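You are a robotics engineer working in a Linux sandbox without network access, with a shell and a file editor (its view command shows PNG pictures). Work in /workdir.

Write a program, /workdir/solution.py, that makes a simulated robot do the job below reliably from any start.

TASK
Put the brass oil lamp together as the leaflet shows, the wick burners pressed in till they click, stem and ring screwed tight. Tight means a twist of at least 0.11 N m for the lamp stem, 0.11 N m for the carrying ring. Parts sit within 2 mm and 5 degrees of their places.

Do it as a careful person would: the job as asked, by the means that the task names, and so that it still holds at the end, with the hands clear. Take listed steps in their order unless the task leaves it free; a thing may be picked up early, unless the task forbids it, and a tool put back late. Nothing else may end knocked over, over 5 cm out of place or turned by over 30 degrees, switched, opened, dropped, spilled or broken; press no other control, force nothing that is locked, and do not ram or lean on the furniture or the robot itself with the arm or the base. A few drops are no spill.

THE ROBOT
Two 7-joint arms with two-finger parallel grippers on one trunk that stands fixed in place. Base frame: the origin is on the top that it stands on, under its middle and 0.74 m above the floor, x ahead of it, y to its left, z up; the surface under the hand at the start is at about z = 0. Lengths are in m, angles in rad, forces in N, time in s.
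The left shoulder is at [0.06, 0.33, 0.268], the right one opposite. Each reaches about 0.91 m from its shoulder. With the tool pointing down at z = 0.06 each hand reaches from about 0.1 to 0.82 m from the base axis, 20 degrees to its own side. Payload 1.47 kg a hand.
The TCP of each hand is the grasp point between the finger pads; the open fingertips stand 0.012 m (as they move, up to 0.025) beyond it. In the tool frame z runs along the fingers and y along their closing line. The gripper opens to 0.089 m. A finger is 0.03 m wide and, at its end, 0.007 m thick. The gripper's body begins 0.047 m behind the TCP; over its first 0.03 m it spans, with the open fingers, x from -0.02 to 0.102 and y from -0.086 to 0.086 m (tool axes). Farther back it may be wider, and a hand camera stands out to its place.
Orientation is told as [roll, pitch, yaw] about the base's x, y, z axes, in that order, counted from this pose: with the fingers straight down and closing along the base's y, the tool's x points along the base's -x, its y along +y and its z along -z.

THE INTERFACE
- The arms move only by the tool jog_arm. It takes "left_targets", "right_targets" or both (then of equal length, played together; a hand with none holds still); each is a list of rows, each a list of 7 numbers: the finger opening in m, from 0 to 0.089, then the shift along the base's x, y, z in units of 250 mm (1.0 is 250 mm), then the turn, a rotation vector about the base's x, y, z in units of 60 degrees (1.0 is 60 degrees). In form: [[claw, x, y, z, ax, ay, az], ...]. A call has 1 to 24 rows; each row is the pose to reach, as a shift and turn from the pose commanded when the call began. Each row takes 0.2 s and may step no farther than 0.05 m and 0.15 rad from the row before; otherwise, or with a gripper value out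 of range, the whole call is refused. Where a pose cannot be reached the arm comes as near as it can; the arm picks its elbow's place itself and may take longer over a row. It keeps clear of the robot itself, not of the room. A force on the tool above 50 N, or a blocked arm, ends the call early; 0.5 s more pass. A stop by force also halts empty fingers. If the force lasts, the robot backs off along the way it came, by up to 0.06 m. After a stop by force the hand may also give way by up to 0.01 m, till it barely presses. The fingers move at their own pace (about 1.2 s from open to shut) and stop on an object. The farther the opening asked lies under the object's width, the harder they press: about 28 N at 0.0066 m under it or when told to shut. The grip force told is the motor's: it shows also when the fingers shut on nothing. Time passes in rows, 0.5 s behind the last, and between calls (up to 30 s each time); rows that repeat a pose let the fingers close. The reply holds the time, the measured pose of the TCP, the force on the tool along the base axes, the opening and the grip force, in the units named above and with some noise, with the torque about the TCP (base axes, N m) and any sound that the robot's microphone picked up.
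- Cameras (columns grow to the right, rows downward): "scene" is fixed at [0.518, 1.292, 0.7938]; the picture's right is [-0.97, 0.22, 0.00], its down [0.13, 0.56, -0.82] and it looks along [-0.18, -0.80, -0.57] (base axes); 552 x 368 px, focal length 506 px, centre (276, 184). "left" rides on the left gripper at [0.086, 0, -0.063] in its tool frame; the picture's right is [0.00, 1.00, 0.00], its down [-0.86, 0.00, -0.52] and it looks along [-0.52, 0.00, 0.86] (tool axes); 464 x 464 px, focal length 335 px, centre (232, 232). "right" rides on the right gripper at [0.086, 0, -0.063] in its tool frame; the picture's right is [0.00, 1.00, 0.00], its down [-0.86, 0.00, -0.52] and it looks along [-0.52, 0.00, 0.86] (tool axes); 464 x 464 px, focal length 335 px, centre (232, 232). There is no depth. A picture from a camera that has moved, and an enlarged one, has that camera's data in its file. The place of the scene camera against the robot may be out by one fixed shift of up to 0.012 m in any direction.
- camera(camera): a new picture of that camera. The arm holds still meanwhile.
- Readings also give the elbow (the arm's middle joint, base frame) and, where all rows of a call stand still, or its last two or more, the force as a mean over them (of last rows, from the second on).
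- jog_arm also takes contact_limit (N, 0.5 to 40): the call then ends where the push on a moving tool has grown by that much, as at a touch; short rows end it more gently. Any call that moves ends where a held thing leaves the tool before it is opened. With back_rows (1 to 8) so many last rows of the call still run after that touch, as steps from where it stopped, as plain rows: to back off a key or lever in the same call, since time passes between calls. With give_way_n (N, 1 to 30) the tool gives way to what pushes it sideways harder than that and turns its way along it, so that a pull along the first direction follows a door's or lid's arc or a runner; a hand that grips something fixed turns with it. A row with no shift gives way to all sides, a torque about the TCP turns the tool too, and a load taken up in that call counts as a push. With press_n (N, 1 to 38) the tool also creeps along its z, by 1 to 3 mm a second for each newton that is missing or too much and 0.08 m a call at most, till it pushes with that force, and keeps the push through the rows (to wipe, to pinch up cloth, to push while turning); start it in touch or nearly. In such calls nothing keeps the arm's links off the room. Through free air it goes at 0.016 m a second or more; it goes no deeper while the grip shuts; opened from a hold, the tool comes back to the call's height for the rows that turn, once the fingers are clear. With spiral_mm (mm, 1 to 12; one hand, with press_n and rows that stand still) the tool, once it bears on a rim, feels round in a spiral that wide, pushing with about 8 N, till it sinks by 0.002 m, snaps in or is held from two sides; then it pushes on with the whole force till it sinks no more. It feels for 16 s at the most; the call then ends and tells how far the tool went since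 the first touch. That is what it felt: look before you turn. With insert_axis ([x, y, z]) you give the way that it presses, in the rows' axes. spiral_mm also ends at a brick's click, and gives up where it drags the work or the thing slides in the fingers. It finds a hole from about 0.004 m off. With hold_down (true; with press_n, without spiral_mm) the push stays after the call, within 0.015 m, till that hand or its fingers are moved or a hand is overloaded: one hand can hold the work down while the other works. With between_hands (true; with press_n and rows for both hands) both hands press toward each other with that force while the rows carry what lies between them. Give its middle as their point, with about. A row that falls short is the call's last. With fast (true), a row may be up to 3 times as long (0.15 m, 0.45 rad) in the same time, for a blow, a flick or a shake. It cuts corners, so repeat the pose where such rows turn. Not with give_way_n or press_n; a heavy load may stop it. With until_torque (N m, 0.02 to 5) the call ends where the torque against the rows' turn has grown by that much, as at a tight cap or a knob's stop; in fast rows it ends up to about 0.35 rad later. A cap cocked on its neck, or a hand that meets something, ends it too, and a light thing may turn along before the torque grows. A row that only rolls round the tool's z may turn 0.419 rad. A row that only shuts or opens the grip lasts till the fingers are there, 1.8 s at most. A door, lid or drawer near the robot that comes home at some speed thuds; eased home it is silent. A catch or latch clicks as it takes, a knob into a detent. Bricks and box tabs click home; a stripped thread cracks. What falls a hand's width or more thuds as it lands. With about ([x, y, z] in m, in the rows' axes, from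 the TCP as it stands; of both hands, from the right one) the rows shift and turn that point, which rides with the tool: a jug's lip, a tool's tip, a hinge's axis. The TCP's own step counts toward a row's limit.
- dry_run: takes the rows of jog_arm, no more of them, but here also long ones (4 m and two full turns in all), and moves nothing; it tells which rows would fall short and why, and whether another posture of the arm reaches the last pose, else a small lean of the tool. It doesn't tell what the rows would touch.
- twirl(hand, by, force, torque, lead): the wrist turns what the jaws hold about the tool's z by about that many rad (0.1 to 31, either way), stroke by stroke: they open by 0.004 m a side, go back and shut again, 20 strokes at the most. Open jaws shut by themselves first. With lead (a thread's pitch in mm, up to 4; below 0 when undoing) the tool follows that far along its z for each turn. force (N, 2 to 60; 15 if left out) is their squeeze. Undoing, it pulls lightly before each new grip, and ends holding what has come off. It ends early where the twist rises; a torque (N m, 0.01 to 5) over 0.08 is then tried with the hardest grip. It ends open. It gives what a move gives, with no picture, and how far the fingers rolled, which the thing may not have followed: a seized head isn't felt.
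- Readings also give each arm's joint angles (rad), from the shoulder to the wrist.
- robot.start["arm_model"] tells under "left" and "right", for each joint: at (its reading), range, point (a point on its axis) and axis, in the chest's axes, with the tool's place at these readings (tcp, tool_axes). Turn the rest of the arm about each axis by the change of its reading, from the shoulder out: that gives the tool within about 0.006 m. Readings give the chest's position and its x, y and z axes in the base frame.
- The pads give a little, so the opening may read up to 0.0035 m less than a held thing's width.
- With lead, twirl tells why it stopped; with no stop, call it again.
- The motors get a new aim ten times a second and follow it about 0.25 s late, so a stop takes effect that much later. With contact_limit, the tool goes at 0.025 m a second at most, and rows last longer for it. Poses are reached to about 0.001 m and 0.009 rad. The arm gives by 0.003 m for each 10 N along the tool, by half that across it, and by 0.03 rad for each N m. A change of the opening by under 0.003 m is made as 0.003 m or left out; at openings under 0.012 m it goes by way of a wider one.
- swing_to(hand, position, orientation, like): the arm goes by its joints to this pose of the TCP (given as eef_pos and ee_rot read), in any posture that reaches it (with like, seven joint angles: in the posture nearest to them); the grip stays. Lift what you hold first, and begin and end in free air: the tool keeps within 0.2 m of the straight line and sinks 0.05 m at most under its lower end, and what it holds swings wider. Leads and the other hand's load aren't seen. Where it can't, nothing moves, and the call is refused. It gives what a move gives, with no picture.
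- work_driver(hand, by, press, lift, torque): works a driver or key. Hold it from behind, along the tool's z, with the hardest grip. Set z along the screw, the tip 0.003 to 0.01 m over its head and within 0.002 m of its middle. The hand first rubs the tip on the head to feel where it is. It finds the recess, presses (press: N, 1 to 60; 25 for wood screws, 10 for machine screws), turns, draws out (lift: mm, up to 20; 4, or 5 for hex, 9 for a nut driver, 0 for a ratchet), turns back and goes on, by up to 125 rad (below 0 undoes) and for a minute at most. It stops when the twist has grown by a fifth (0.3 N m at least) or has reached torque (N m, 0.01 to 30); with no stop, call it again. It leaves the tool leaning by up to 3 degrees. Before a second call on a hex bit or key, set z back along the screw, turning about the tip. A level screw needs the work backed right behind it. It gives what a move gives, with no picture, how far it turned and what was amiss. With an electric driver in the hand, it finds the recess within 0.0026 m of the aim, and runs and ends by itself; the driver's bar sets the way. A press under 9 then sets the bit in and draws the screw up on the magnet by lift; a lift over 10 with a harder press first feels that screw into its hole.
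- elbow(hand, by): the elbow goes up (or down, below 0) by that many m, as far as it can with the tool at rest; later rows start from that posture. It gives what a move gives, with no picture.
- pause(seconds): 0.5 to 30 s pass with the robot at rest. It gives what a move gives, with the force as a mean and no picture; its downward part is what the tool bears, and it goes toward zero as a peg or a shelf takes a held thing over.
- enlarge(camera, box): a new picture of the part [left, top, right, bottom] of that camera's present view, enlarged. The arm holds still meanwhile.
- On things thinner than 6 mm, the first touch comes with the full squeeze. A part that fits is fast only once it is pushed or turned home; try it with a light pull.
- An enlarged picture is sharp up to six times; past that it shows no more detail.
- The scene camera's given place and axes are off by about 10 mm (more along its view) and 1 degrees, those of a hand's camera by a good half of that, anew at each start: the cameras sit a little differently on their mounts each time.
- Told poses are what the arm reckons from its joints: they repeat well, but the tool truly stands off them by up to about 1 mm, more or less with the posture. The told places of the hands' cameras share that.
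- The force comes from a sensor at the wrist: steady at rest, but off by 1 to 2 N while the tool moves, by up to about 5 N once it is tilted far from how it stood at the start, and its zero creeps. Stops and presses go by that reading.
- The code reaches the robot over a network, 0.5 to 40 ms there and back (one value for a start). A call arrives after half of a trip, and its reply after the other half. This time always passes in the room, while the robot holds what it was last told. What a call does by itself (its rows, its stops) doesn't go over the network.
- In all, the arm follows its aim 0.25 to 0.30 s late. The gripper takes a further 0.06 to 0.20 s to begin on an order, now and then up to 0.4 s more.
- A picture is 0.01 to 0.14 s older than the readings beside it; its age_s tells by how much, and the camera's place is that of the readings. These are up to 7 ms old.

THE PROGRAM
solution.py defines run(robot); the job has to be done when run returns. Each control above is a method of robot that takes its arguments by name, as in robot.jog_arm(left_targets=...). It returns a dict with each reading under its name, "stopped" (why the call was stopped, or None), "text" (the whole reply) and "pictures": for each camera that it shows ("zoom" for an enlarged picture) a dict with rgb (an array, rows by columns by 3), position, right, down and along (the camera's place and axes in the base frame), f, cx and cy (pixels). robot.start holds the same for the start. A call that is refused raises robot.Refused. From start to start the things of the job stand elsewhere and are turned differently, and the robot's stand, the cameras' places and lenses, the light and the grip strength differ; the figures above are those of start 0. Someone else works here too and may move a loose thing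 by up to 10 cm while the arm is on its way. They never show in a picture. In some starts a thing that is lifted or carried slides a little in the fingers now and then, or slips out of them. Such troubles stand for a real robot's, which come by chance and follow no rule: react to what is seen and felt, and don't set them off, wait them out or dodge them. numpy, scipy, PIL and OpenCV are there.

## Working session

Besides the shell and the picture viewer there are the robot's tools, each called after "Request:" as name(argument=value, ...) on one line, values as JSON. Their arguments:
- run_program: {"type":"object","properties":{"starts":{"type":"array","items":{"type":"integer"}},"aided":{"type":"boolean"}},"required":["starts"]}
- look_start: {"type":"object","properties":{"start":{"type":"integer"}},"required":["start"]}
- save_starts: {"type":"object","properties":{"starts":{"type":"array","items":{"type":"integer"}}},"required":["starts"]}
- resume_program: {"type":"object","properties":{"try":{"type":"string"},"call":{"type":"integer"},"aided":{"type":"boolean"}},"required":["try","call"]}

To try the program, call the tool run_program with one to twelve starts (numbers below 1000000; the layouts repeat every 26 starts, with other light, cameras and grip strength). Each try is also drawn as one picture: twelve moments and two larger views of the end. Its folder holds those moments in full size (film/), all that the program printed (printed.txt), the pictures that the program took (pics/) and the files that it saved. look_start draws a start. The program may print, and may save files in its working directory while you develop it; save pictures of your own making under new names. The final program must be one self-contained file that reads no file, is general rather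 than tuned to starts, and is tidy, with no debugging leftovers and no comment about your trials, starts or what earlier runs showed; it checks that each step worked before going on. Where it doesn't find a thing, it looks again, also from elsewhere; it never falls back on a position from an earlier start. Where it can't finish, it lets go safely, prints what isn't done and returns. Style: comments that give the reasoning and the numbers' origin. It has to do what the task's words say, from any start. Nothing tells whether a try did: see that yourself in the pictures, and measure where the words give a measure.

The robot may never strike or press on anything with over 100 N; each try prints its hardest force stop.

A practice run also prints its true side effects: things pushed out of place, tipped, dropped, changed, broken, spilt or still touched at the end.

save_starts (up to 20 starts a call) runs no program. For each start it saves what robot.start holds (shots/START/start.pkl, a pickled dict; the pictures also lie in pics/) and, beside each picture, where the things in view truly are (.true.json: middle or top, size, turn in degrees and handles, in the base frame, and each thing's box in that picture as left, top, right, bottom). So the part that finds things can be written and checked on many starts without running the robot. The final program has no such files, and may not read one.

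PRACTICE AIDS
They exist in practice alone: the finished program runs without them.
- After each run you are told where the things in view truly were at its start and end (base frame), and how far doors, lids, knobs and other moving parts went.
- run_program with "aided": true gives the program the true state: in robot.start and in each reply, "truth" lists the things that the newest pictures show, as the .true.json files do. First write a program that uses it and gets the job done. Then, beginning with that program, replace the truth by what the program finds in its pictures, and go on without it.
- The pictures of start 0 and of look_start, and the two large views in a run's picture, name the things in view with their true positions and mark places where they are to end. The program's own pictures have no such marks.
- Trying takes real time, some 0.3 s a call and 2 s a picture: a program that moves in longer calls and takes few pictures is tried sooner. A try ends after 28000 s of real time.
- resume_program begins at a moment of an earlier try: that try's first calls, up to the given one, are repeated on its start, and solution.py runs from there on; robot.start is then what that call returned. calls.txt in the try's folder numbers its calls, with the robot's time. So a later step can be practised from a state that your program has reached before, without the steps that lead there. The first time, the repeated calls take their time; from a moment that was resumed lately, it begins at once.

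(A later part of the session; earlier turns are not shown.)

```bash
cd /workdir && ls && cat src/90_job.py && cat build.sh
```

```text
__pycache__
build.sh
dev
lg.sh
lq.sh
montage.py
pics
runs
shots
solution.py
src
start0
tools_dump.py

# ---------------------------------------------------------------- the job

# Heights over the table, from stacking the models: where each part's lower end belongs,
# the top of the foot's stud, and the stem's shoulder and threaded tip.
SEATS = {"stem": 0.040, "bead": 0.086, "font": 0.118, "lid": 0.162, "shield": 0.192, "ring": 0.234}
STUD, SHOULDER, TIP = 0.052, 0.234, 0.246
STANDOFF = 0.018        # a part is measured this far above what it goes on
PITCH = {"stem": 1.25 * MM, "ring": 1.0 * MM}       # M8 and M6
TIGHT = {"stem": 0.21, "ring": 0.28}                # N m: well over the 0.11 asked, as a reading may be 0.05 off
HARDEST_PRESS = 42      # N: push fits take up to 35, and the arm stops itself at 50
ATTEMPTS = 8


def rolled(q):
    """The posture with the wrist turned every way."""
    return [np.r_[q[:6], a] for a in np.arange(-3, 3, 0.5)]


def flute_grips(stem):
    """Slanted grips all round the stem's fluted part; the pads' lower corner stays 5 mm above the foot."""
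    return [frame(R, stem[:3, 3] + 0.02 * EZ - R @ (0.004, 0, 0.014)) for R in (tool_axes(yaw, -39 * DEG) for yaw in YAWS)]


def upright_tools(part, height, opening, yaws=YAWS):
    """Upright tools on the part's axis, with the fingertips at that height of the part."""
    return [frame(tool_axes(heading(part[:3, 0]) + yaw), part[:3, 3] + (height + fingertip(opening)) * EZ) for yaw in yaws]


class Job:
    def __init__(self, robot):
        self.world, readings = World(), dict(robot.start)
        self.arms = left, right = [Arm(robot, hand, readings, self.world) for hand in HANDS]
        left.other, right.other = right, left
        self.scout = Scout(self.world, self.arms)
        self.built = self.scout.built
        self.taken_from = None         # where the part in the hand lay

    # -- where parts go

    def on_axis(self, height):
        return np.r_[self.world.poses["foot"][:2, 3], height]

    def mouths(self, name):
        """The piece of the lamp that takes the part, and the points where the two can first meet."""
        if KIT[name] is not BURNER:
            return ("foot", [self.on_axis(STUD)]) if name == "stem" else ("stem", [self.on_axis(TIP)])
        taken = [self.world.poses[n][:3, 3] for n in self.built if KIT[n] is BURNER]
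        return "font", [cup for cup in apply(self.world.poses["font"], CUPS) if all(norm(cup - t) > 0.03 for t in taken)]

    def depth(self, name):
        """How far the part goes beyond that point."""
        return SHANK if KIT[name] is BURNER else (STUD if name == "stem" else TIP) - SEATS[name]

    def goals(self, name):
        """The leaflet shows the shield's plate midway between two spouts; other parts may face any way."""
        yaws = heading(self.world.poses["font"][:3, 0]) + YAWS[::8] if name == "shield" else YAWS
        return [frame(rot(EZ * yaw), mouth - self.depth(name) * EZ) for mouth in self.mouths(name)[1] for yaw in yaws]

    # -- taking parts up

    def plan_onward(self, name, pose):
        return plan_transfer(self.arms, self.world, name, pose, self.goals(name), self.depth(name) + 2 * STANDOFF)

    def stagings(self, name):
        """Groups of poses on free spots of the table from which the part can go on to the lamp."""
        shape = KIT[name]
        for spot in free_spots(self.world, name, [arm.kin.shoulder for arm in self.arms]):
            poses = [shifted(T, spot) for T in resting_poses(shape, shape.rests[:1])]
            for group in [spun(poses[0], YAWS)] if lean(poses[0]) < DEG else [[T] for T in poses[::3]]:
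                yield group

    def plan_staging(self, name):
        pose, best = self.world.poses[name], None
        for goals in self.stagings(name):
            if KIT[name].fold == 0 and len(goals) == 1:
                goals = spun(goals[0], YAWS)
            plan = plan_transfer(self.arms, self.world, name, pose, goals, HOVER)
            onward = plan and self.plan_onward(name, squared_up(KIT[name], plan.goal))
            if onward and (not best or plan.cost + onward.cost < best[0]):
                best = (plan.cost + onward.cost, plan)
                if onward.cost < 3:
                    break

    def fetch(self, name):
        """Takes the part in a grip that suits the lamp, if need be by way of a better place on the table."""
        for _ in range(3):
            self.scout.locate(name)
            plan = self.plan_onward(name, self.world.poses[name])
            staging = self.plan_staging(name) if not plan or plan.cost > 4 else None
            if plan and not (staging and staging.cost + 0.5 < plan.cost):
                return self.pick(name, plan)
            if not staging:
                break
            self.put_down(self.pick(name, staging), [staging.goal])
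        raise Trouble(f"there is no way to take the {KIT[name].name}")

    def pick(self, name, plan):
        arm, shape, pose = plan.arm, KIT[name], self.world.poses[name]
        arm.grip(plan.width + PLAY)
        arm.travel(plan.postures)
        arm.move(shifted(pose @ inv(plan.grip), 0.8 * HOVER * EZ))
        # A last look, as the part may have been moved while the arm was on its way.
        picture = snap(arm, apply(pose, shape.sparse))
        stiffness = freedom((20, 20, 0.05), (0.02, 0.02, 0.02 if lean(pose) < 45 * DEG and not shape.fold else 20))
        fit = refine([Fit(shape.pieces, pose, stiffness, self.world.pieces([name]))], [picture], anchor=picture)
        if fit.qualities and (fit.quality < 0.55 or gap(fit.pose, pose)[0] > 5 * MM):
            raise Trouble(f"the {shape.name} is no longer where it was")
        tool = fit.pose @ inv(plan.grip)
        arm.move(shifted(tool, 0.035 * EZ), contact_limit=6)
        free = arm.force()
        if arm.lower(tool[2, 3] + 6 * MM, 4) > 2 * MM or arm.lower(tool[2, 3], 4, 1.5 * MM) > 3 * MM:
            raise Trouble(f"the fingers met something on their way to the {shape.name}")
        if arm.force()[2] - free[2] > 1:
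            arm.jog(1.2 * MM * EZ)
        arm.grip(plan.width - 10 * MM)
        if abs(arm.width - plan.width + MM) > 3 * MM:
            raise Trouble(f"the fingers closed to {arm.width / MM:.0f} mm on the {shape.name}")
        arm.load = Load(name, shifted(plan.grip, (tool[:3, 3] - arm.pose[:3, 3]) @ tool[:3, :3] * (1, 0, 1)), plan.width)
        self.taken_from = self.world.poses.pop(name)
        arm.jog(0.02 * EZ, contact_limit=15)
        arm.withdraw()
        self.check_load(arm)
        return arm

    def check_load(self, arm):
        if not arm.holding:
            raise Trouble(f"the {KIT[arm.load.name].name} slipped out of the fingers")

    def carry(self, arm, goals, rise):
        """Brings the load above the goal that the arm can lower it to best, and gives that goal."""
        _, grip, width = arm.load
        _, i, postures = best_way([arm], self.world, [goal @ inv(grip) for goal in goals], rise, width + LET_GO, (), width)
        arm.travel(postures)
        self.check_load(arm)
        return goals[i]

    def let_go(self, arm):
        name, grip, width = arm.load
        self.world.poses[name], arm.load = arm.pose @ grip, None
        arm.grip(width + LET_GO)
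        arm.withdraw()

    def put_down(self, arm, goals):
        height = (self.carry(arm, goals, HOVER) @ inv(arm.load.grip))[2, 3]
        if arm.lower(height + 6 * MM, 4) < 2 * MM:
            arm.lower(height - 1.5 * MM, 2.5, 1.2 * MM)
        self.let_go(arm)

    # -- bringing parts to the lamp

    def line_up(self, name):
        """Ends with the part upright in a hand, a little over the point where it meets the lamp.
        Gives the arm, and the tool's pose in which the two meet."""
        arm = next((a for a in self.arms if a.load), None) or self.fetch(name)
        depth, goal = self.depth(name), None
        for _ in range(4):
            if goal is None:
                goal = self.carry(arm, self.goals(name), depth + 2 * STANDOFF)
            arm.move(shifted(goal @ inv(arm.load.grip), (depth + STANDOFF) * EZ), contact_limit=6)
            part = self.measure_load(arm)
            mouth = min(self.mouths(name)[1], key=lambda m: norm(m - part[:3, 3]))
            goal = frame(rot(least_turn(part[:3, 2], EZ)) @ part[:3, :3], mouth - depth * EZ)
            if name == "shield":
                goal = min(self.goals(name), key=lambda g: gap(g, part)[1])
            tool = goal @ inv(arm.load.grip)
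            off, askew = norm((part - goal)[:2, 3]), gap(part, goal)[1]
            if off > 0.02 or askew > 8 * DEG or not way_is_free(self.world, tool, depth, hand_boxes(arm.width), ()):
                goal = None
            elif off < 6 * MM and askew < 3 * DEG:
                arm.make_room(arm.postures_along(upward(tool, depth)[::-1]))
                arm.move(shifted(tool, (depth + STANDOFF / 2) * EZ), contact_limit=4)
                return arm, shifted(tool, depth * EZ)
        raise Trouble(f"the {KIT[name].name} could not be lined up")

    def measure_load(self, arm):
        """A part in the fingers can shift along the pads and pivot between them, but hardly otherwise."""
        name, tool = arm.load.name, arm.pose
        part, closing = tool @ arm.load.grip, tool[:3, 1]
        guesses = [shifted(turned(part, closing * angle * DEG, apply(tool, 0.018 * EZ)), -sunk * MM * EZ)
                   for angle in (0, -12, 12, -25, 25, -40, 40) for sunk in (0, 7)]
        across = unit(np.cross(closing, part[:3, 2]))
        stiffness = freedom(8, (5 if name == "font" else 0.3, 15, 5), np.c_[across, closing, np.cross(across, closing)])
        target, mouths = self.mouths(name)
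        part = self.scout.measure(arm, name, guesses, stiffness, target, min(mouths, key=lambda m: norm(m - part[:3, 3])))
        arm.load = arm.load._replace(grip=inv(tool) @ part)
        return part

    def inspect(self, name, arm=None):
        """Measures a part that was let go on the lamp; gives how far it stands above its seat."""
        pose = self.world.poses[name]
        target, mouths = self.mouths(name)
        mouth = min(mouths, key=lambda m: norm(m - pose[:3, 3]))
        point = mouth if target != "stem" else self.on_axis(min(pose[2, 3] + KIT[name].height + 0.02, TIP))
        guesses = spun(pose, YAWS[:24 // KIT[name].fold] if KIT[name].fold else [0])
        pose = self.world.poses[name] = self.scout.measure(arm, name, guesses, ANYHOW, target, point)
        mouth = min(self.mouths(name)[1], key=lambda m: norm(m - pose[:3, 3]))
        if norm((pose[:3, 3] - mouth)[:2]) > 2 * MM or lean(pose) > 8 * DEG:
            raise Misplaced(f"the {KIT[name].name} is not on its place")
        if name != "font":
            self.world.poses[name] = frame(rot(EZ * heading(pose[:3, 0])), np.r_[mouth[:2], pose[2, 3]])
        return pose[2, 3] - SEATS.get(name, mouth[2] - SHANK)

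    def enter(self, name, least, most):
        """Lowers the part into or over its mate, by between least and most.  Where it bears on an edge
        instead, it is lifted off and tried again all round, within the arm's error.
        Gives the arm, and the tool's height at which the two met."""
        arm, meeting = self.line_up(name)
        height = 2 * MM
        for radius, angle in [(0, 0), (0, 0), *grid((0.6, 1.1), (0, 120, 240, 60, 180, 300))]:
            arm.zero_in(shifted(meeting, radius * MM * level(angle * DEG) + height * EZ))
            left = arm.lower(meeting[2, 3] - most, 3, MM)
            self.check_load(arm)
            if left < most - least:
                return arm, meeting[2, 3]
            height = left - most + 2.5 * MM
        raise Trouble(f"the {KIT[name].name} did not go in")

    def is_started(self, name):
        """Whether an earlier attempt left the part on the lamp, or it fell into place."""
        pose = self.world.poses.get(name)
        if pose is None or min(norm((pose[:3, 3] - mouth)[:2]) for mouth in self.mouths(name)[1]) > 5 * MM:
            return False
        with suppress(Misplaced):
            self.inspect(name)
            return True
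        return False

    def reach_for(self, name, tools, opening, shut_to=None, stroke=()):
        """Brings an empty hand down to a part on the lamp; tools gives the poses to choose from,
        for the part's pose.  Gives the arm."""
        arm, i, postures = best_way(self.arms, self.world, tools(self.world.poses[name]), 0.05,
                                    opening, [name], shut_to, stroke)
        arm.grip(opening)
        arm.travel(postures)
        arm.at_work = True
        self.inspect(name, arm)
        tool = min(tools(self.world.poses[name]), key=lambda T: gap(T, arm.pose)[1])
        arm.make_room(postures)
        arm.zero_in(shifted(tool, 0.025 * EZ))
        if arm.lower(tool[2, 3], 4, 3 * MM) > 2 * MM:
            raise Trouble(f"the fingers met something on their way to the {KIT[name].name}")
        return arm

    # -- the steps

    def thread_on(self, name):
        """Bead, font, lid and shield are guided down the stem till they rest on what is below."""
        if self.is_started(name) and self.sits(name):
            return
        if name == "shield" and len(self.scout.free_arms) == 2:
            self.inspect("font")       # for the way its spouts point
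        arm, meeting = self.enter(name, TIP - SHOULDER + 4 * MM, TIP - SHOULDER + 6 * MM)
        seated = meeting - self.depth(name)
        if arm.lower(seated + 4 * MM, 8) > 2 * MM:
            raise Trouble(f"the {KIT[name].name} jammed on the stem")
        arm.lower(seated - 2 * MM, 2.5, 0.8 * MM)
        self.let_go(arm)
        self.inspect(name)
        if not self.sits(name):
            raise Trouble(f"the {KIT[name].name} does not sit right")

    def sits(self, name):
        """By its last measured pose.  A part that hangs on an edge stands at least 6 mm too high."""
        pose = self.world.poses[name]
        facing = name != "shield" or min(gap(goal, pose)[1] for goal in self.goals(name)) < 3.5 * DEG
        return facing and abs(pose[2, 3] - SEATS[name]) < 3 * MM

    def press_in(self, name):
        """A burner drops into its cup but for the last millimetre.  Then the fingertips push on its
        shoulder, either side of the wick, till it clicks."""
        if not self.is_started(name):
            self.let_go(self.enter(name, SHANK - 4 * MM, SHANK)[0])
        arm = self.reach_for(name, lambda burner: upright_tools(burner, 0.027, 0.0095), 0.0095)
        free, clicks = arm.force()[2], arm.clicks
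        arm.lower(arm.pose[2, 3] - 7 * MM, 2, 0.8 * MM)
        touch = arm.pose
        for _ in range(24):
            arm.jog(-1.5 * MM * EZ, rest=2)
            push = arm.reading("mean force")[2] - free
            if arm.clicks > clicks or push > HARDEST_PRESS or gap(arm.pose, touch)[0] > 8 * MM:
                break
        arm.jog(0.04 * EZ, step=3 * MM)
        arm.withdraw()
        # One that stays silent under the hardest push, and stands flush, had clicked before.
        if self.inspect(name) > (1.2 if arm.clicks > clicks else 0.6 if push > HARDEST_PRESS else -9) * MM:
            raise Trouble("the wick burner has not clicked home")

    def run_down(self, name, height, speed):
        """Sets the stem or ring on its thread, takes it from above with the fingertips at that height,
        and turns it by half turns till it stiffens.  Gives the arm, its open fingers round the part."""
        if not self.is_started(name):
            self.let_go(self.enter(name, 4.5 * MM, 10 * MM)[0])
        yaws = YAWS[::12] if name == "ring" else YAWS
        arm = self.reach_for(name, lambda part: upright_tools(part, height, 0.008, yaws), 0.03, 0.008)
        arm.make_room(rolled(arm.q))
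        clockwise = -np.sign(arm.kin.jacobian(arm.kin.links(arm.q))[0, 5, 6])
        for _ in range(12):            # either thread is four turns long
            stroke = np.pi / 2 - clockwise * arm.q[6]
            if stroke > 0:
                arm.grip(0)
                if abs(arm.width - 0.008) > 3 * MM:
                    raise Trouble(f"the fingers closed to {arm.width / MM:.0f} mm on the {KIT[name].name}")
                if arm.jog(-PITCH[name] * stroke / (2 * np.pi) * EZ, -stroke * EZ, turn_step=speed, until_torque=0.08)["stopped"]:
                    break
            arm.grip(0.056 if name == "ring" else 0.02)       # wide enough to pass round the ring's loop
            arm.jog(turn=np.pi * EZ, turn_step=0.4)
        arm.grip(0.02)
        return arm

    def tighten(self, arm, name):
        """Grips and turns in small steps till the twist stands at TIGHT.  The hand presses down with
        some 5 N meanwhile, so that the foot does not turn on the table.  Tells whether it got there."""
        axis = self.on_axis(0)
        free = arm.twist(axis)
        arm.grip(0)
        arm.jog(-2 * MM * EZ)
        turned_by, twist = 0, 0
        while turned_by < LAST_TURN and twist < TIGHT[name]:
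            step = (3 if twist < 0.12 else 1.5) * DEG
            arm.jog(turn=-step * EZ, turn_step=1.5 * DEG, about=((axis - arm.pose[:3, 3]) * (1, 1, 0)).tolist())
            turned_by, twist = turned_by + step, arm.twist(axis) - free
        arm.grip(arm.width + PLAY)
        arm.withdraw()
        return twist >= TIGHT[name]

    def screw_in_stem(self, name):
        """The pads slip on the thin rod at 0.1 N m, so the last twist is given on the fluted part."""
        self.run_down(name, 0.168, 0.3).withdraw()
        if self.inspect(name) > 1.2 * MM:
            raise Trouble("the lamp stem is not screwed down")
        stroke = [turned(np.eye(4), -a * EZ, self.on_axis(0)) for a in np.linspace(0, LAST_TURN, 5)[1:]]
        if not self.tighten(self.reach_for(name, flute_grips, 0.04, 0.025, stroke), name):
            raise Trouble("the lamp stem is not tight")

    def screw_on_ring(self, name):
        if not self.tighten(self.run_down(name, 0.042, 0.1), name):
            raise Trouble("the carrying ring is not tight")
        if self.inspect(name) > 2.5 * MM:
            raise Trouble("the carrying ring is not screwed down")

    # -- the whole job

    def set_aside(self, arm):
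        """Puts the load on a free spot of the table, else back where it lay."""
        for goals in [*self.stagings(arm.load.name), [self.taken_from]]:
            with suppress(NoWay):
                return self.put_down(arm, goals)

    def free_hands(self):
        """After trouble: notes a lost part, lets go of anything that is not carried, and backs off."""
        for arm in self.arms:
            if arm.load and not arm.holding:
                (name, grip, _), arm.load = arm.load, None
                self.scout.last_seen[name] = place = apply(arm.pose, grip[:3, 3])
                seat = min(self.goals(name), key=lambda goal: gap(goal, arm.pose @ grip))
                if norm((seat[:3, 3] - place)[:2]) < 0.02:
                    self.world.poses[name] = seat
            if not arm.load and arm.reading("finger_force") > 5:
                arm.grip(arm.width + PLAY)
            arm.withdraw()

    def mount(self, name, step):
        """Tries a step till it works.  Every second failure, the table is looked over afresh."""
        trouble = None
        for attempt in range(ATTEMPTS):
            try:
                if trouble:
                    self.free_hands()
                    if isinstance(trouble, LampLost) or attempt % 2 == 0:
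                        self.scout.locate_lamp()
                    if attempt % 2 == 0:
                        self.start_afresh(name)
                step(name)
                self.built.append(name)
                return
            except Trouble as error:
                trouble = error
                print(f"{name}: {trouble}")
        raise trouble

    def start_afresh(self, name):
        for other in KIT:
            if other != name and other not in self.built:
                with suppress(Trouble):
                    self.scout.locate(other)
        for arm in self.arms:
            if arm.load:
                self.set_aside(arm)

    def assemble(self):
        self.scout.survey()
        for name, step in (("stem", self.screw_in_stem), ("bead", self.thread_on), ("font", self.thread_on),
                           ("burner 1", self.press_in), ("burner 2", self.press_in), ("burner 3", self.press_in),
                           ("lid", self.thread_on), ("shield", self.thread_on), ("ring", self.screw_on_ring)):
            self.mount(name, step)

    def stand_clear(self):
        self.free_hands()
        for arm in self.arms:
            if arm.load:
                self.set_aside(arm)
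        for arm in self.arms:
            if arm.parkings:
                with suppress(NoWay):
                    arm.go(arm.parkings[0])


def run(robot):
    job = Job(robot)
    try:
        job.assemble()
        print("The lamp is assembled.")
    except Trouble as trouble:
        print(f"Stopped, because {trouble}.  Not mounted: {', '.join(n for n in KIT if n not in job.built)}.")
    with suppress(Trouble):
        job.stand_clear()
#!/bin/bash
# usage: build.sh [extra dev files appended]
cd /workdir; cat src/*.py "$@" > solution.py; python3 -m py_compile solution.py
```

```bash
cd /workdir && wc -l src/*.py && cat src/10_geometry.py src/20_parts.py src/30_arm.py src/40_world.py
```

```text
   120 src/10_geometry.py
   128 src/20_parts.py
   169 src/30_arm.py
    62 src/40_world.py
   308 src/50_motion.py
   325 src/60_picture.py
   227 src/70_finding.py
    96 src/75_looking.py
   170 src/80_grips.py
   190 src/85_scout.py
   418 src/90_job.py
  2213 total
"""Assembles the brass oil lamp in the leaflet's order.

stem (screwed) - bead - font - three burners (pressed) - lid - shield - ring (screwed)

Every part has a solid model.  Its pose is found by fitting the model's outline to
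pictures of the hand cameras; grips and arm postures are then searched against a
map of everything seen.  Poses are 4x4 matrices in the base frame, lengths are in m.
"""
import itertools
from collections import namedtuple
from contextlib import suppress

import cv2
import numpy as np
from scipy import ndimage
from scipy.optimize import least_squares
from scipy.spatial import cKDTree
from scipy.spatial.transform import Rotation

MM = 1e-3
DEG = np.pi / 180
EX, EY, EZ = np.eye(3)
HANDS = ("left", "right")


class Trouble(Exception):
    """A step did not work out; the caller looks again and retries."""


# ---------------------------------------------------------------- geometry

def norm(v):
    return np.linalg.norm(v, axis=-1)


def unit(v):
    return v / np.maximum(norm(v), 1e-12)[..., None]


def rot(vector):
    return Rotation.from_rotvec(vector).as_matrix()


def rotvec(R):
    return Rotation.from_matrix(R).as_rotvec()


def frame(R=np.eye(3), p=(0, 0, 0)):
    T = np.eye(4)
    T[:3, :3], T[:3, 3] = R, p
    return T


def inv(T):
    return frame(T[:3, :3].T, -T[:3, :3].T @ T[:3, 3])


def apply(T, points):
    return np.asarray(points) @ T[:3, :3].T + T[:3, 3]


def shifted(T, by):
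    return frame(T[:3, :3], T[:3, 3] + by)


def turned(T, vector, about):
    R = rot(vector)
    return frame(R, about - R @ about) @ T


def gap(A, B):
    """Distance and angle between two poses."""
    return norm(A[:3, 3] - B[:3, 3]), norm(rotvec(B[:3, :3] @ A[:3, :3].T))


def between(A, B, share):
    turn = rotvec(B[:3, :3] @ A[:3, :3].T)
    return frame(rot(turn * share) @ A[:3, :3], A[:3, 3] + share * (B[:3, 3] - A[:3, 3]))


def least_turn(a, b):
    """Rotation vector that takes the unit vector a to b."""
    axis = np.cross(a, b)
    if norm(axis) < 1e-9:
        axis = np.cross(a, EX if abs(a[0]) < 0.9 else EY)
    return unit(axis) * np.arccos(np.clip(a @ b, -1, 1))


def lean(T):
    """Angle between a pose's z axis and the vertical."""
    return np.arccos(np.clip(T[2, 2], -1, 1))


def heading(v):
    return np.arctan2(v[1], v[0])


def wrap(angle, period=2 * np.pi):
    return (angle + period / 2) % period - period / 2


def level(yaw):
    return np.array([np.cos(yaw), np.sin(yaw), 0.0])


def tool_axes(yaw, pitch=0.0):
    """Fingers down, the camera looking toward yaw; a pitch above 0 raises the camera."""
    return rot(EZ * yaw) @ rot(EY * pitch) @ np.diag([-1.0, 1.0, -1.0])


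def thinned(points, cell):
    """One point for each grid cell."""
    cells = np.floor(points / cell).astype(np.int64) @ [1 << 40, 1 << 20, 1]
    return points[np.unique(cells, return_index=True)[1]]


def grid(*axes):
    return np.stack(np.meshgrid(*axes, indexing="ij"), -1).reshape(-1, len(axes))


# ---------------------------------------------------------------- the kit
# Sizes in mm, measured from enlarged side and top views.  Each part's origin is the
# middle of its lower end on the lamp, with z up the stem.

def lathe(colour, profile, at=(0, 0), sides=48):
    """A turned shape from (radius, height) pairs, as convex slices."""
    a = np.arange(sides) * 2 * np.pi / sides
    rings = [np.c_[at[0] + r * np.cos(a), at[1] + r * np.sin(a), np.full(sides, z)] for r, z in profile]
    return slices(colour, rings)


def pipe(colour, path, radius, normal):
    """A round bar along a path that lies in the plane with the given normal."""
    path = np.array(path, float)
    a = np.arange(16)[:, None] * np.pi / 8
    across = unit(np.cross(np.gradient(path, axis=0), normal))
    return slices(colour, [p + radius * (np.cos(a) * normal + np.sin(a) * c) for p, c in zip(path, across)])


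def slices(colour, rings):
    return [(colour, np.vstack(pair) * MM) for pair in zip(rings, rings[1:])]


def skin(piece, step=1.5 * MM):
    """Points all over a slice: its wall and its two ends."""
    a, b = np.split(piece, 2)
    shares = np.linspace(0, 1, int(max(norm(a[1] - a[0]), norm(b[1] - b[0])) / step) + 2)
    a, b = (np.vstack([r + s * (np.roll(r, 1, 0) - r) for s in shares]) for r in (a, b))
    return np.vstack([np.linspace(p, q, int(norm(p - q).max() / step) + 2).reshape(-1, 3)
                      for p, q in ((a, b), (a, a.mean(0)), (b, b.mean(0)))])


def placed(pieces, T):
    return [(colour, apply(T, points)) for colour, points in pieces]


class Hold:
    """Where the fingers may take a part: they close along the y of these axes and touch it on a
    line along their z.  A round hold may be taken from all sides."""

    def __init__(self, centre, length, width, closing=EY, line=EZ, is_round=True):
        self.centre, self.length, self.width = np.array(centre) * MM, length * MM, width * MM
        self.axes = np.c_[np.cross(closing, line), closing, line]
        self.sides = np.arange(0, 360, 15 if is_round else 180)


def band(low, high, width):
    return Hold(EZ * (low + high) / 2, high - low, width)


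def ends(height):
    return Hold(EZ * height / 2, 4, height, EZ, EY, False)


class Shape:
    """holds: the best first.
    rests: directions of the part that point up when it lies on a flat top, the usual one first.
    fold: it looks the same after 1/fold of a turn about z (0: after any turn)."""

    def __init__(self, name, pieces, holds, rests, fold=0):
        self.name, self.pieces, self.holds, self.fold = name, pieces, holds, fold
        self.rests = unit(np.array(rests, float))
        self.corners = np.vstack([points for _, points in pieces])
        self.cloud = thinned(np.vstack([skin(points) for _, points in pieces]), 1.5 * MM)
        self.sparse = thinned(self.cloud, 4 * MM)
        self.height = self.corners[:, 2].max()
        self.middle = EZ * self.height / 2
        self.reach = norm(self.corners - self.middle).max()


CUP_RADIUS, CUP_TOP, SHANK = 55 * MM, 38 * MM, 11 * MM
CUPS = [CUP_RADIUS * level(a * DEG) + CUP_TOP * EZ for a in (270, 30, 150)]


def font_pieces():
    pieces = lathe("brass", [(9.3, 0), (9.3, 3.2), (19.4, 7), (26.2, 14), (29.1, 23), (28.2, 30.7), (23, 40), (23, 50)])
    for cup in CUPS:
        out = level(heading(cup))
        pieces += lathe("brass", [(5, 15), (8.6, 21), (8.6, 38)], cup[:2] / MM, 24)
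        pieces += pipe("brass", [r * out + z * EZ for r, z in ((24, 19), (38, 17), (48, 18.7), (55, 19.8))],
                       5.6, np.cross(EZ, out))
    return pieces


def shield_pieces():
    half = np.array([(0, 2.3), (19.9, 10.3), (30.7, 25), (28.8, 38), (16, 44.9), (0, 47)])
    x, z = np.vstack([half, half[-2:0:-1] * [-1, 1]]).T
    plate = [np.c_[x, np.full(len(x), y), z] for y in (28.7, 31.4)]
    strut = [np.array([(-3, y, 12.5), (3, y, 12.5), (3, y, 17.6), (-3, y, 17.6)]) for y in (8, 29)]
    return slices("copper", plate) + slices("brass", strut) + lathe("brass", [(9, 0), (9, 26)])


def ring_pieces():
    a = np.arange(25) * np.pi / 12
    return (lathe("brass", [(8, 0), (8, 12), (5, 16)])
            + pipe("brass", np.c_[18.1 * np.sin(a), 0 * a, 35.7 - 18.1 * np.cos(a)], 4, EY))


# The foot's lowest 7 mm are a dark pad, so its brass is modelled as undercut.
FOOT = Shape("lamp foot",
             lathe("brass", [(1, 0), (65, 6.8), (58, 12.5), (40, 16), (24, 24), (14, 33), (15.2, 40)])
             + lathe("steel", [(4, 40), (4, 51), (3, 52)]),
             [], [EZ])
STEM = Shape("lamp stem",
             lathe("brass", [(13.7, 0), (13.7, 2.5), (11.3, 5), (12.6, 8), (12.6, 30), (7.7, 39),
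                             (11, 43), (11, 46), (4, 46), (4, 190)])
             + lathe("steel", [(4, 190), (4, 194), (3, 194), (3, 205), (2.2, 206)]),
             [band(168, 194, 8), band(50, 76, 8)], [EZ, (1, 0, -0.05)])
BEAD = Shape("glazed bead",
             lathe("blue", [(9, 0), (9, 2.1), (8.2, 5.3), (13, 10), (13, 22), (8.2, 26.7), (9, 29.9), (9, 32)]),
             [band(10, 22, 26), ends(32)], [EZ, EX])
FONT = Shape("oil font", font_pieces(), [band(19, 31, 58), band(40, 50, 46)], [EZ, (0, -0.56, 0.83)], fold=3)
BURNER = Shape("wick burner",
               lathe("copper", [(2.9, 0), (4, 1), (4, 11), (7, 11), (7, 22), (3.7, 24)])
               + lathe("pale", [(2.8, 24), (3, 30), (1.6, 33)]),
               [band(11, 22, 14), ends(33)], [EX])
LID = Shape("font lid",
            lathe("brass", [(19, 0), (19, 6), (24.1, 6), (24.1, 7.5), (8, 17), (8, 30)]),
            [band(18, 30, 16), band(5, 8.5, 48)], [EZ, (0.82, 0, -0.57)])
SHIELD = Shape("light shield", shield_pieces(), [band(0, 26, 18), ends(26), Hold((0, 30, 36), 5, 3, EY, EX, False)],
               [-EY, (0, -0.09, 1)], fold=1)
RING = Shape("carrying ring", ring_pieces(), [band(0, 12, 16), Hold((0, 0, 35.7), 4, 44, EX, EY)],
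             [(0, 1, -0.09)], fold=2)

# Everything on the table, the most conspicuous first.
KIT = {"foot": FOOT, "stem": STEM, "font": FONT, "shield": SHIELD, "lid": LID, "ring": RING, "bead": BEAD,
       "burner 1": BURNER, "burner 2": BURNER, "burner 3": BURNER}

# ---------------------------------------------------------------- arm model

def chain(link, a, b, radius, count):
    return [(link, *point, radius) for point in np.linspace(a, b, count)]


# Balls that cover the links as they show in the scene pictures: (joints that move the
# ball, x, y, z from the shoulder with all readings at zero, radius).
ARM_BALLS = np.array(
    chain(0, (0, 0, -0.255), (0, 0, -0.06), 0.06, 5)
    + chain(0, (-0.08, 0, -0.24), (-0.08, 0, -0.24), 0.028, 1)      # cable plugs
    + chain(1, (0, 0, 0), (0, -0.06, 0), 0.062, 2)
    + chain(2, (0, -0.06, 0.06), (0, -0.05, 0.11), 0.058, 2)
    + chain(2, (0, 0, 0.12), (0, 0, 0.19), 0.056, 2)
    + chain(3, (0.025, 0, 0.245), (0.052, 0, 0.293), 0.058, 2)
    + chain(4, (0.052, 0.065, 0.293), (-0.025, 0.06, 0.38), 0.054, 3)
    + chain(4, (-0.025, 0.01, 0.41), (-0.025, 0, 0.47), 0.052, 2)
    + chain(5, (-0.025, 0.025, 0.51), (-0.025, 0.05, 0.635), 0.048, 4)
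    + chain(6, (-0.025, 0, 0.635), (-0.1, 0, 0.66), 0.052, 3)
    + chain(6, (-0.101, 0, 0.71), (-0.101, 0, 0.71), 0.046, 1))


class Kinematics:
    """One arm's joints as screws, taken from the start's arm model."""

    def __init__(self, model, chest):
        points = np.array(model["point"] + [model["tcp"]]) + chest
        axes = unit(np.array(model["axis"] + model["tool_axes"]))
        for i, reading in enumerate(model["at"]):
            R = rot(-axes[i] * reading)
            points[i + 1:] = (points[i + 1:] - points[i]) @ R.T + points[i]
            axes[i + 1:] = axes[i + 1:] @ R.T
        self.points, self.axes = points, axes
        self.shoulder = points[0]
        self.tool = frame(rot(rotvec(axes[7:].T)), points[7])
        self.low, self.high = np.array(model["range"]).T
        self.cross = [np.cross(np.eye(3), a) for a in axes[:7]]

    def links(self, q):
        """For n postures, the motion of each link from its zero pose: n x 8 x 4 x 4."""
        q = np.atleast_2d(q)
        out = np.tile(np.eye(4), (len(q), 8, 1, 1))
        step = out[:, 0].copy()
        for i, K in enumerate(self.cross):
            angle = q[:, i, None, None]
            R = np.eye(3) + np.sin(angle) * K + (1 - np.cos(angle)) * (K @ K)
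            step[:, :3, :3], step[:, :3, 3] = R, self.points[i] - R @ self.points[i]
            out[:, i + 1] = out[:, i] @ step
        return out

    def tool_pose(self, q):
        return self.links(q)[:, 7] @ self.tool

    def balls(self, links):
        moves = links[:, ARM_BALLS[:, 0].astype(int)]
        at_zero = ARM_BALLS[:, 1:4] * [1, np.sign(self.shoulder[1]), 1] + self.shoulder
        return np.einsum("nbij,bj->nbi", moves[..., :3, :3], at_zero) + moves[..., :3, 3]

    def jacobian(self, links):
        """Tool speed for each joint's speed; turns are weighed with a 0.3 m lever."""
        R, p = links[:, :7, :3, :3], links[:, :7, :3, 3]
        axes = np.einsum("njab,jb->nja", R, self.axes[:7])
        points = np.einsum("njab,jb->nja", R, self.points[:7]) + p
        tcp = (links[:, 7] @ self.tool)[:, None, :3, 3]
        return np.concatenate([np.cross(axes, tcp - points), 0.3 * axes], 2).transpose(0, 2, 1)

    def solve(self, goals, seeds, rounds=25):
        """Damped least squares from each seed to its goal: the postures, and which arrived."""
        q = np.atleast_2d(seeds).astype(float)
        goals = np.broadcast_to(goals, (len(q), 4, 4))
        busy = np.arange(len(q))
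        for _ in range(rounds):
            links = self.links(q[busy])
            T, goal = links[:, 7] @ self.tool, goals[busy]
            error = np.c_[goal[:, :3, 3] - T[:, :3, 3],
                          0.3 * rotvec(goal[:, :3, :3] @ T[:, :3, :3].transpose(0, 2, 1))]
            far = norm(error) > 1e-4
            busy, error = busy[far], error[far]
            if not len(busy):
                break
            J = self.jacobian(links[far])
            damping = (1e-5 + 0.02 * norm(error) ** 2)[:, None, None] * np.eye(6)
            step = (J.transpose(0, 2, 1) @ np.linalg.solve(J @ J.transpose(0, 2, 1) + damping, error[..., None]))[..., 0]
            q[busy] += step / np.maximum(1, np.abs(step).max(1) / 0.7)[:, None]
        arrived = np.ones(len(q), bool)
        arrived[busy] = False
        return q, arrived

    def postures(self, goals, extra):
        """Postures for each goal, from seeds with the elbow swung out by several amounts and
        the wrist either way round.  Gives the postures and the goal that each belongs to."""
        sense = self.axes[0, 2]
        spread = np.array([(swing, 0.2, -0.8 * swing, 1.7, roll, 1.1, 0)
                           for swing in (-1.4, -0.7, 0, 0.7, 1.4) for roll in (-1.3, 1.3)]
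                          + [(swing, -0.6, -0.5 * swing, 2.4, 0, 1.3, 0) for swing in (-1, 1)])
        seeds = np.repeat(np.vstack([spread, extra])[None], len(goals), 0)
        for seed, goal in zip(seeds, goals):
            seed[:-1, 0] += sense * heading(apply(goal, [0, 0, -0.25]) - self.shoulder)
        owner = np.repeat(np.arange(len(goals)), seeds.shape[1])
        seeds, goals = seeds.reshape(-1, 7), np.array(goals)[owner]
        offset = self.tool_pose(seeds)[:, :3, :3].transpose(0, 2, 1) @ goals[:, :3, :3]
        seeds[:, 6] += sense * np.arctan2(offset[:, 1, 0] - offset[:, 0, 1], offset[:, 0, 0] + offset[:, 1, 1])
        q, arrived = self.solve(goals, seeds)
        centre = (self.low + self.high) / 2
        q = wrap(q - centre) + centre
        keep = arrived & (self.slack(q) > 0.05)
        return q[keep], owner[keep]

    def slack(self, q):
        return np.minimum(q - self.low, self.high - q).min(-1)

    def strain(self, q):
        """0 for an easy posture; above 1 near a joint's end or a singularity."""
        least = np.linalg.svd(self.jacobian(self.links(q)), compute_uv=False)[:, -1]
        return np.maximum(0, 0.4 - self.slack(q)) / 0.3 + np.maximum(0, 0.09 - least) / 0.05


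def fingertip(opening):
    """How far the fingertips stand beyond the TCP: they swing on 55 mm links, from 12 mm
    when open to 25 mm at most."""
    return np.sqrt(0.055 ** 2 - (opening / 2 - 0.009) ** 2) - 0.030


def hand_boxes(opening, shut_to=None):
    """The gripper as boxes (low corner, high corner) in the tool frame, measured from pictures
    taken by the other hand.  With shut_to they cover the fingers' way to that opening."""
    inner, half = (opening if shut_to is None else shut_to) / 2, opening / 2
    tip, short = max(fingertip(opening), fingertip(2 * inner)), fingertip(opening)
    finger = [[(-0.015, inner, short - 0.041), (0.015, half + 0.007, tip)],
              [(-0.009, inner + 0.007, short - 0.041), (0.009, half + 0.015, tip - 0.009)],
              [(-0.014, inner + 0.003, short - 0.055), (0.014, half + 0.024, tip - 0.040)],
              [(-0.014, 0.008 + 0.4 * inner, -0.078), (0.014, min(half + 0.053, 0.087), tip - 0.053)]]
    other = [[(a[0], -b[1], a[2]), (b[0], -a[1], b[2])] for a, b in finger]
    body = [[(-0.024, -0.053, -0.080), (0.024, 0.053, -0.047)],
            [(-0.039, -0.053, -0.160), (0.039, 0.053, -0.080)],
            [(-0.057, -0.030, -0.121), (-0.030, 0.030, -0.081)],   # the box opposite the camera
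            [(0.075, -0.014, -0.100), (0.112, 0.014, -0.064)],     # the camera
            [(0.035, -0.006, -0.135), (0.080, 0.006, -0.090)]]     # its bracket
    return np.array(finger + other + body)


def box_corners(box):
    return np.array(list(itertools.product(*box.T)))


def box_distance(boxes, points):
    """Least distance of the points from the boxes; below 0 inside."""
    if not len(points):
        return 1.0
    out = np.maximum(boxes[:, None, 0] - points, points - boxes[:, None, 1])
    return (norm(np.maximum(out, 0)) + np.minimum(out.max(-1), 0)).min()


def box_entry(box, eye, rays):
    """How far along each ray from the eye the box begins, in ray lengths; infinite for a miss."""
    ends = (box - eye)[:, None] / np.where(np.abs(rays) < 1e-9, 1e-9, rays)
    enter, leave = ends.min(0).max(1), ends.max(0).min(1)
    return np.where((enter < leave) & (enter > 0), enter, np.inf)


def hand_balls(opening):
    """A coarser cover of the gripper, for travel: (x, y, z, radius) in the tool frame."""
    half = opening / 2
    fingers = [(0, s * y, z, r) for s in (-1, 1) for y, z, r in
               ((half + 0.004, 0.008, 0.021), (half + 0.01, -0.02, 0.02), (half + 0.027, -0.05, 0.024))]
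    body = [(0, y, z, r) for y in (-0.022, 0.022) for z, r in ((-0.075, 0.038), (-0.125, 0.044))]
    return np.array(fingers + body + [(-0.035, 0, -0.1, 0.036), (0.094, 0, -0.082, 0.024), (0.06, 0, -0.11, 0.02)])


# ---------------------------------------------------------------- what stands in the way

# The camera post between the arms, measured from pictures: its mast as balls (x, y, z, radius),
# and the socket and clamp that it stands in.
POST = np.array([(*p, 0.026) for p in np.linspace((-0.01, 0, 0.1), (-0.15, 0, 0.7), 18)] + [(-0.14, 0, 0.77, 0.08)])
POST_BASE = lathe("steel", [(50, 0), (50, 45), (36, 75)]) + slices(
    "steel", [np.array([(front, -26, z), (front, 26, z), (-130, 26, z), (-130, -26, z)]) for front, z in ((55, 45), (82, 106))])
POST_POINTS = np.vstack([skin(points, 4 * MM) for _, points in POST_BASE])


def ball_gaps(centres, radii, others):
    """Least gap between each set of balls (n x m x 3) and the fixed balls (k x 4)."""
    squares = (centres ** 2).sum(-1)[..., None] + (others[:, :3] ** 2).sum(-1) - 2 * centres @ others[:, :3].T
    return (np.sqrt(np.maximum(squares, 0)) - radii[:, None] - others[:, 3]).min((1, 2))


class World:
    """Where the parts and the furniture were last seen."""

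    def __init__(self):
        self.poses = {}                        # parts that are not in a hand
        self.furniture = POST_POINTS           # joined by points on the leaflet and the boards
        self.leaflet = None
        self.boards = []
        self.top = None                        # map of the table top
        self.wall = (EX, 0.62)                 # (normal, distance), until the leaflet is seen
        self._tree = (None, None)

    def pieces(self, without=()):
        return [piece for name, T in self.poses.items() if name not in without for piece in placed(KIT[name].pieces, T)]

    def points(self, near, without=()):
        """Points on everything that a hand at this place could touch, dense where its fingers are."""
        clouds = [apply(T, KIT[name].cloud) for name, T in self.poses.items() if name not in without]
        return graded(np.vstack(clouds + [self.furniture]), near)

    def tree(self):
        key = (len(self.furniture), [(name, T.tobytes()) for name, T in self.poses.items()])
        if key != self._tree[0]:
            clouds = [apply(T, KIT[name].sparse) for name, T in self.poses.items()]
            self._tree = (key, cKDTree(thinned(np.vstack(clouds + [self.furniture, -EZ]), 0.007)))
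        return self._tree[1]

    def distance(self, centres, radii):
        """Least gap between each set of balls and the parts, furniture, table and wall."""
        things = self.tree().query(centres, distance_upper_bound=0.11)[0]
        flats = np.minimum(centres[..., 2], self.wall[1] - centres @ self.wall[0])
        return (np.minimum(things, flats) - radii).min(1)


def graded(points, near):
    away = norm(points - near)
    return np.vstack([points[away < 0.025], thinned(points[(away >= 0.025) & (away < 0.06)], 3 * MM),
                      thinned(points[(away >= 0.06) & (away < 0.26)], 6 * MM)])


def hand_gap(tool, boxes, points):
    """Finer than World.distance, for work close to things: the gripper's gap to the points."""
    local = apply(inv(tool), points)
    close = ((local > boxes[:, 0].min(0) - 0.012) & (local < boxes[:, 1].max(0) + 0.012)).all(1)
    return min(box_distance(boxes, local[close]), 0.012)
```

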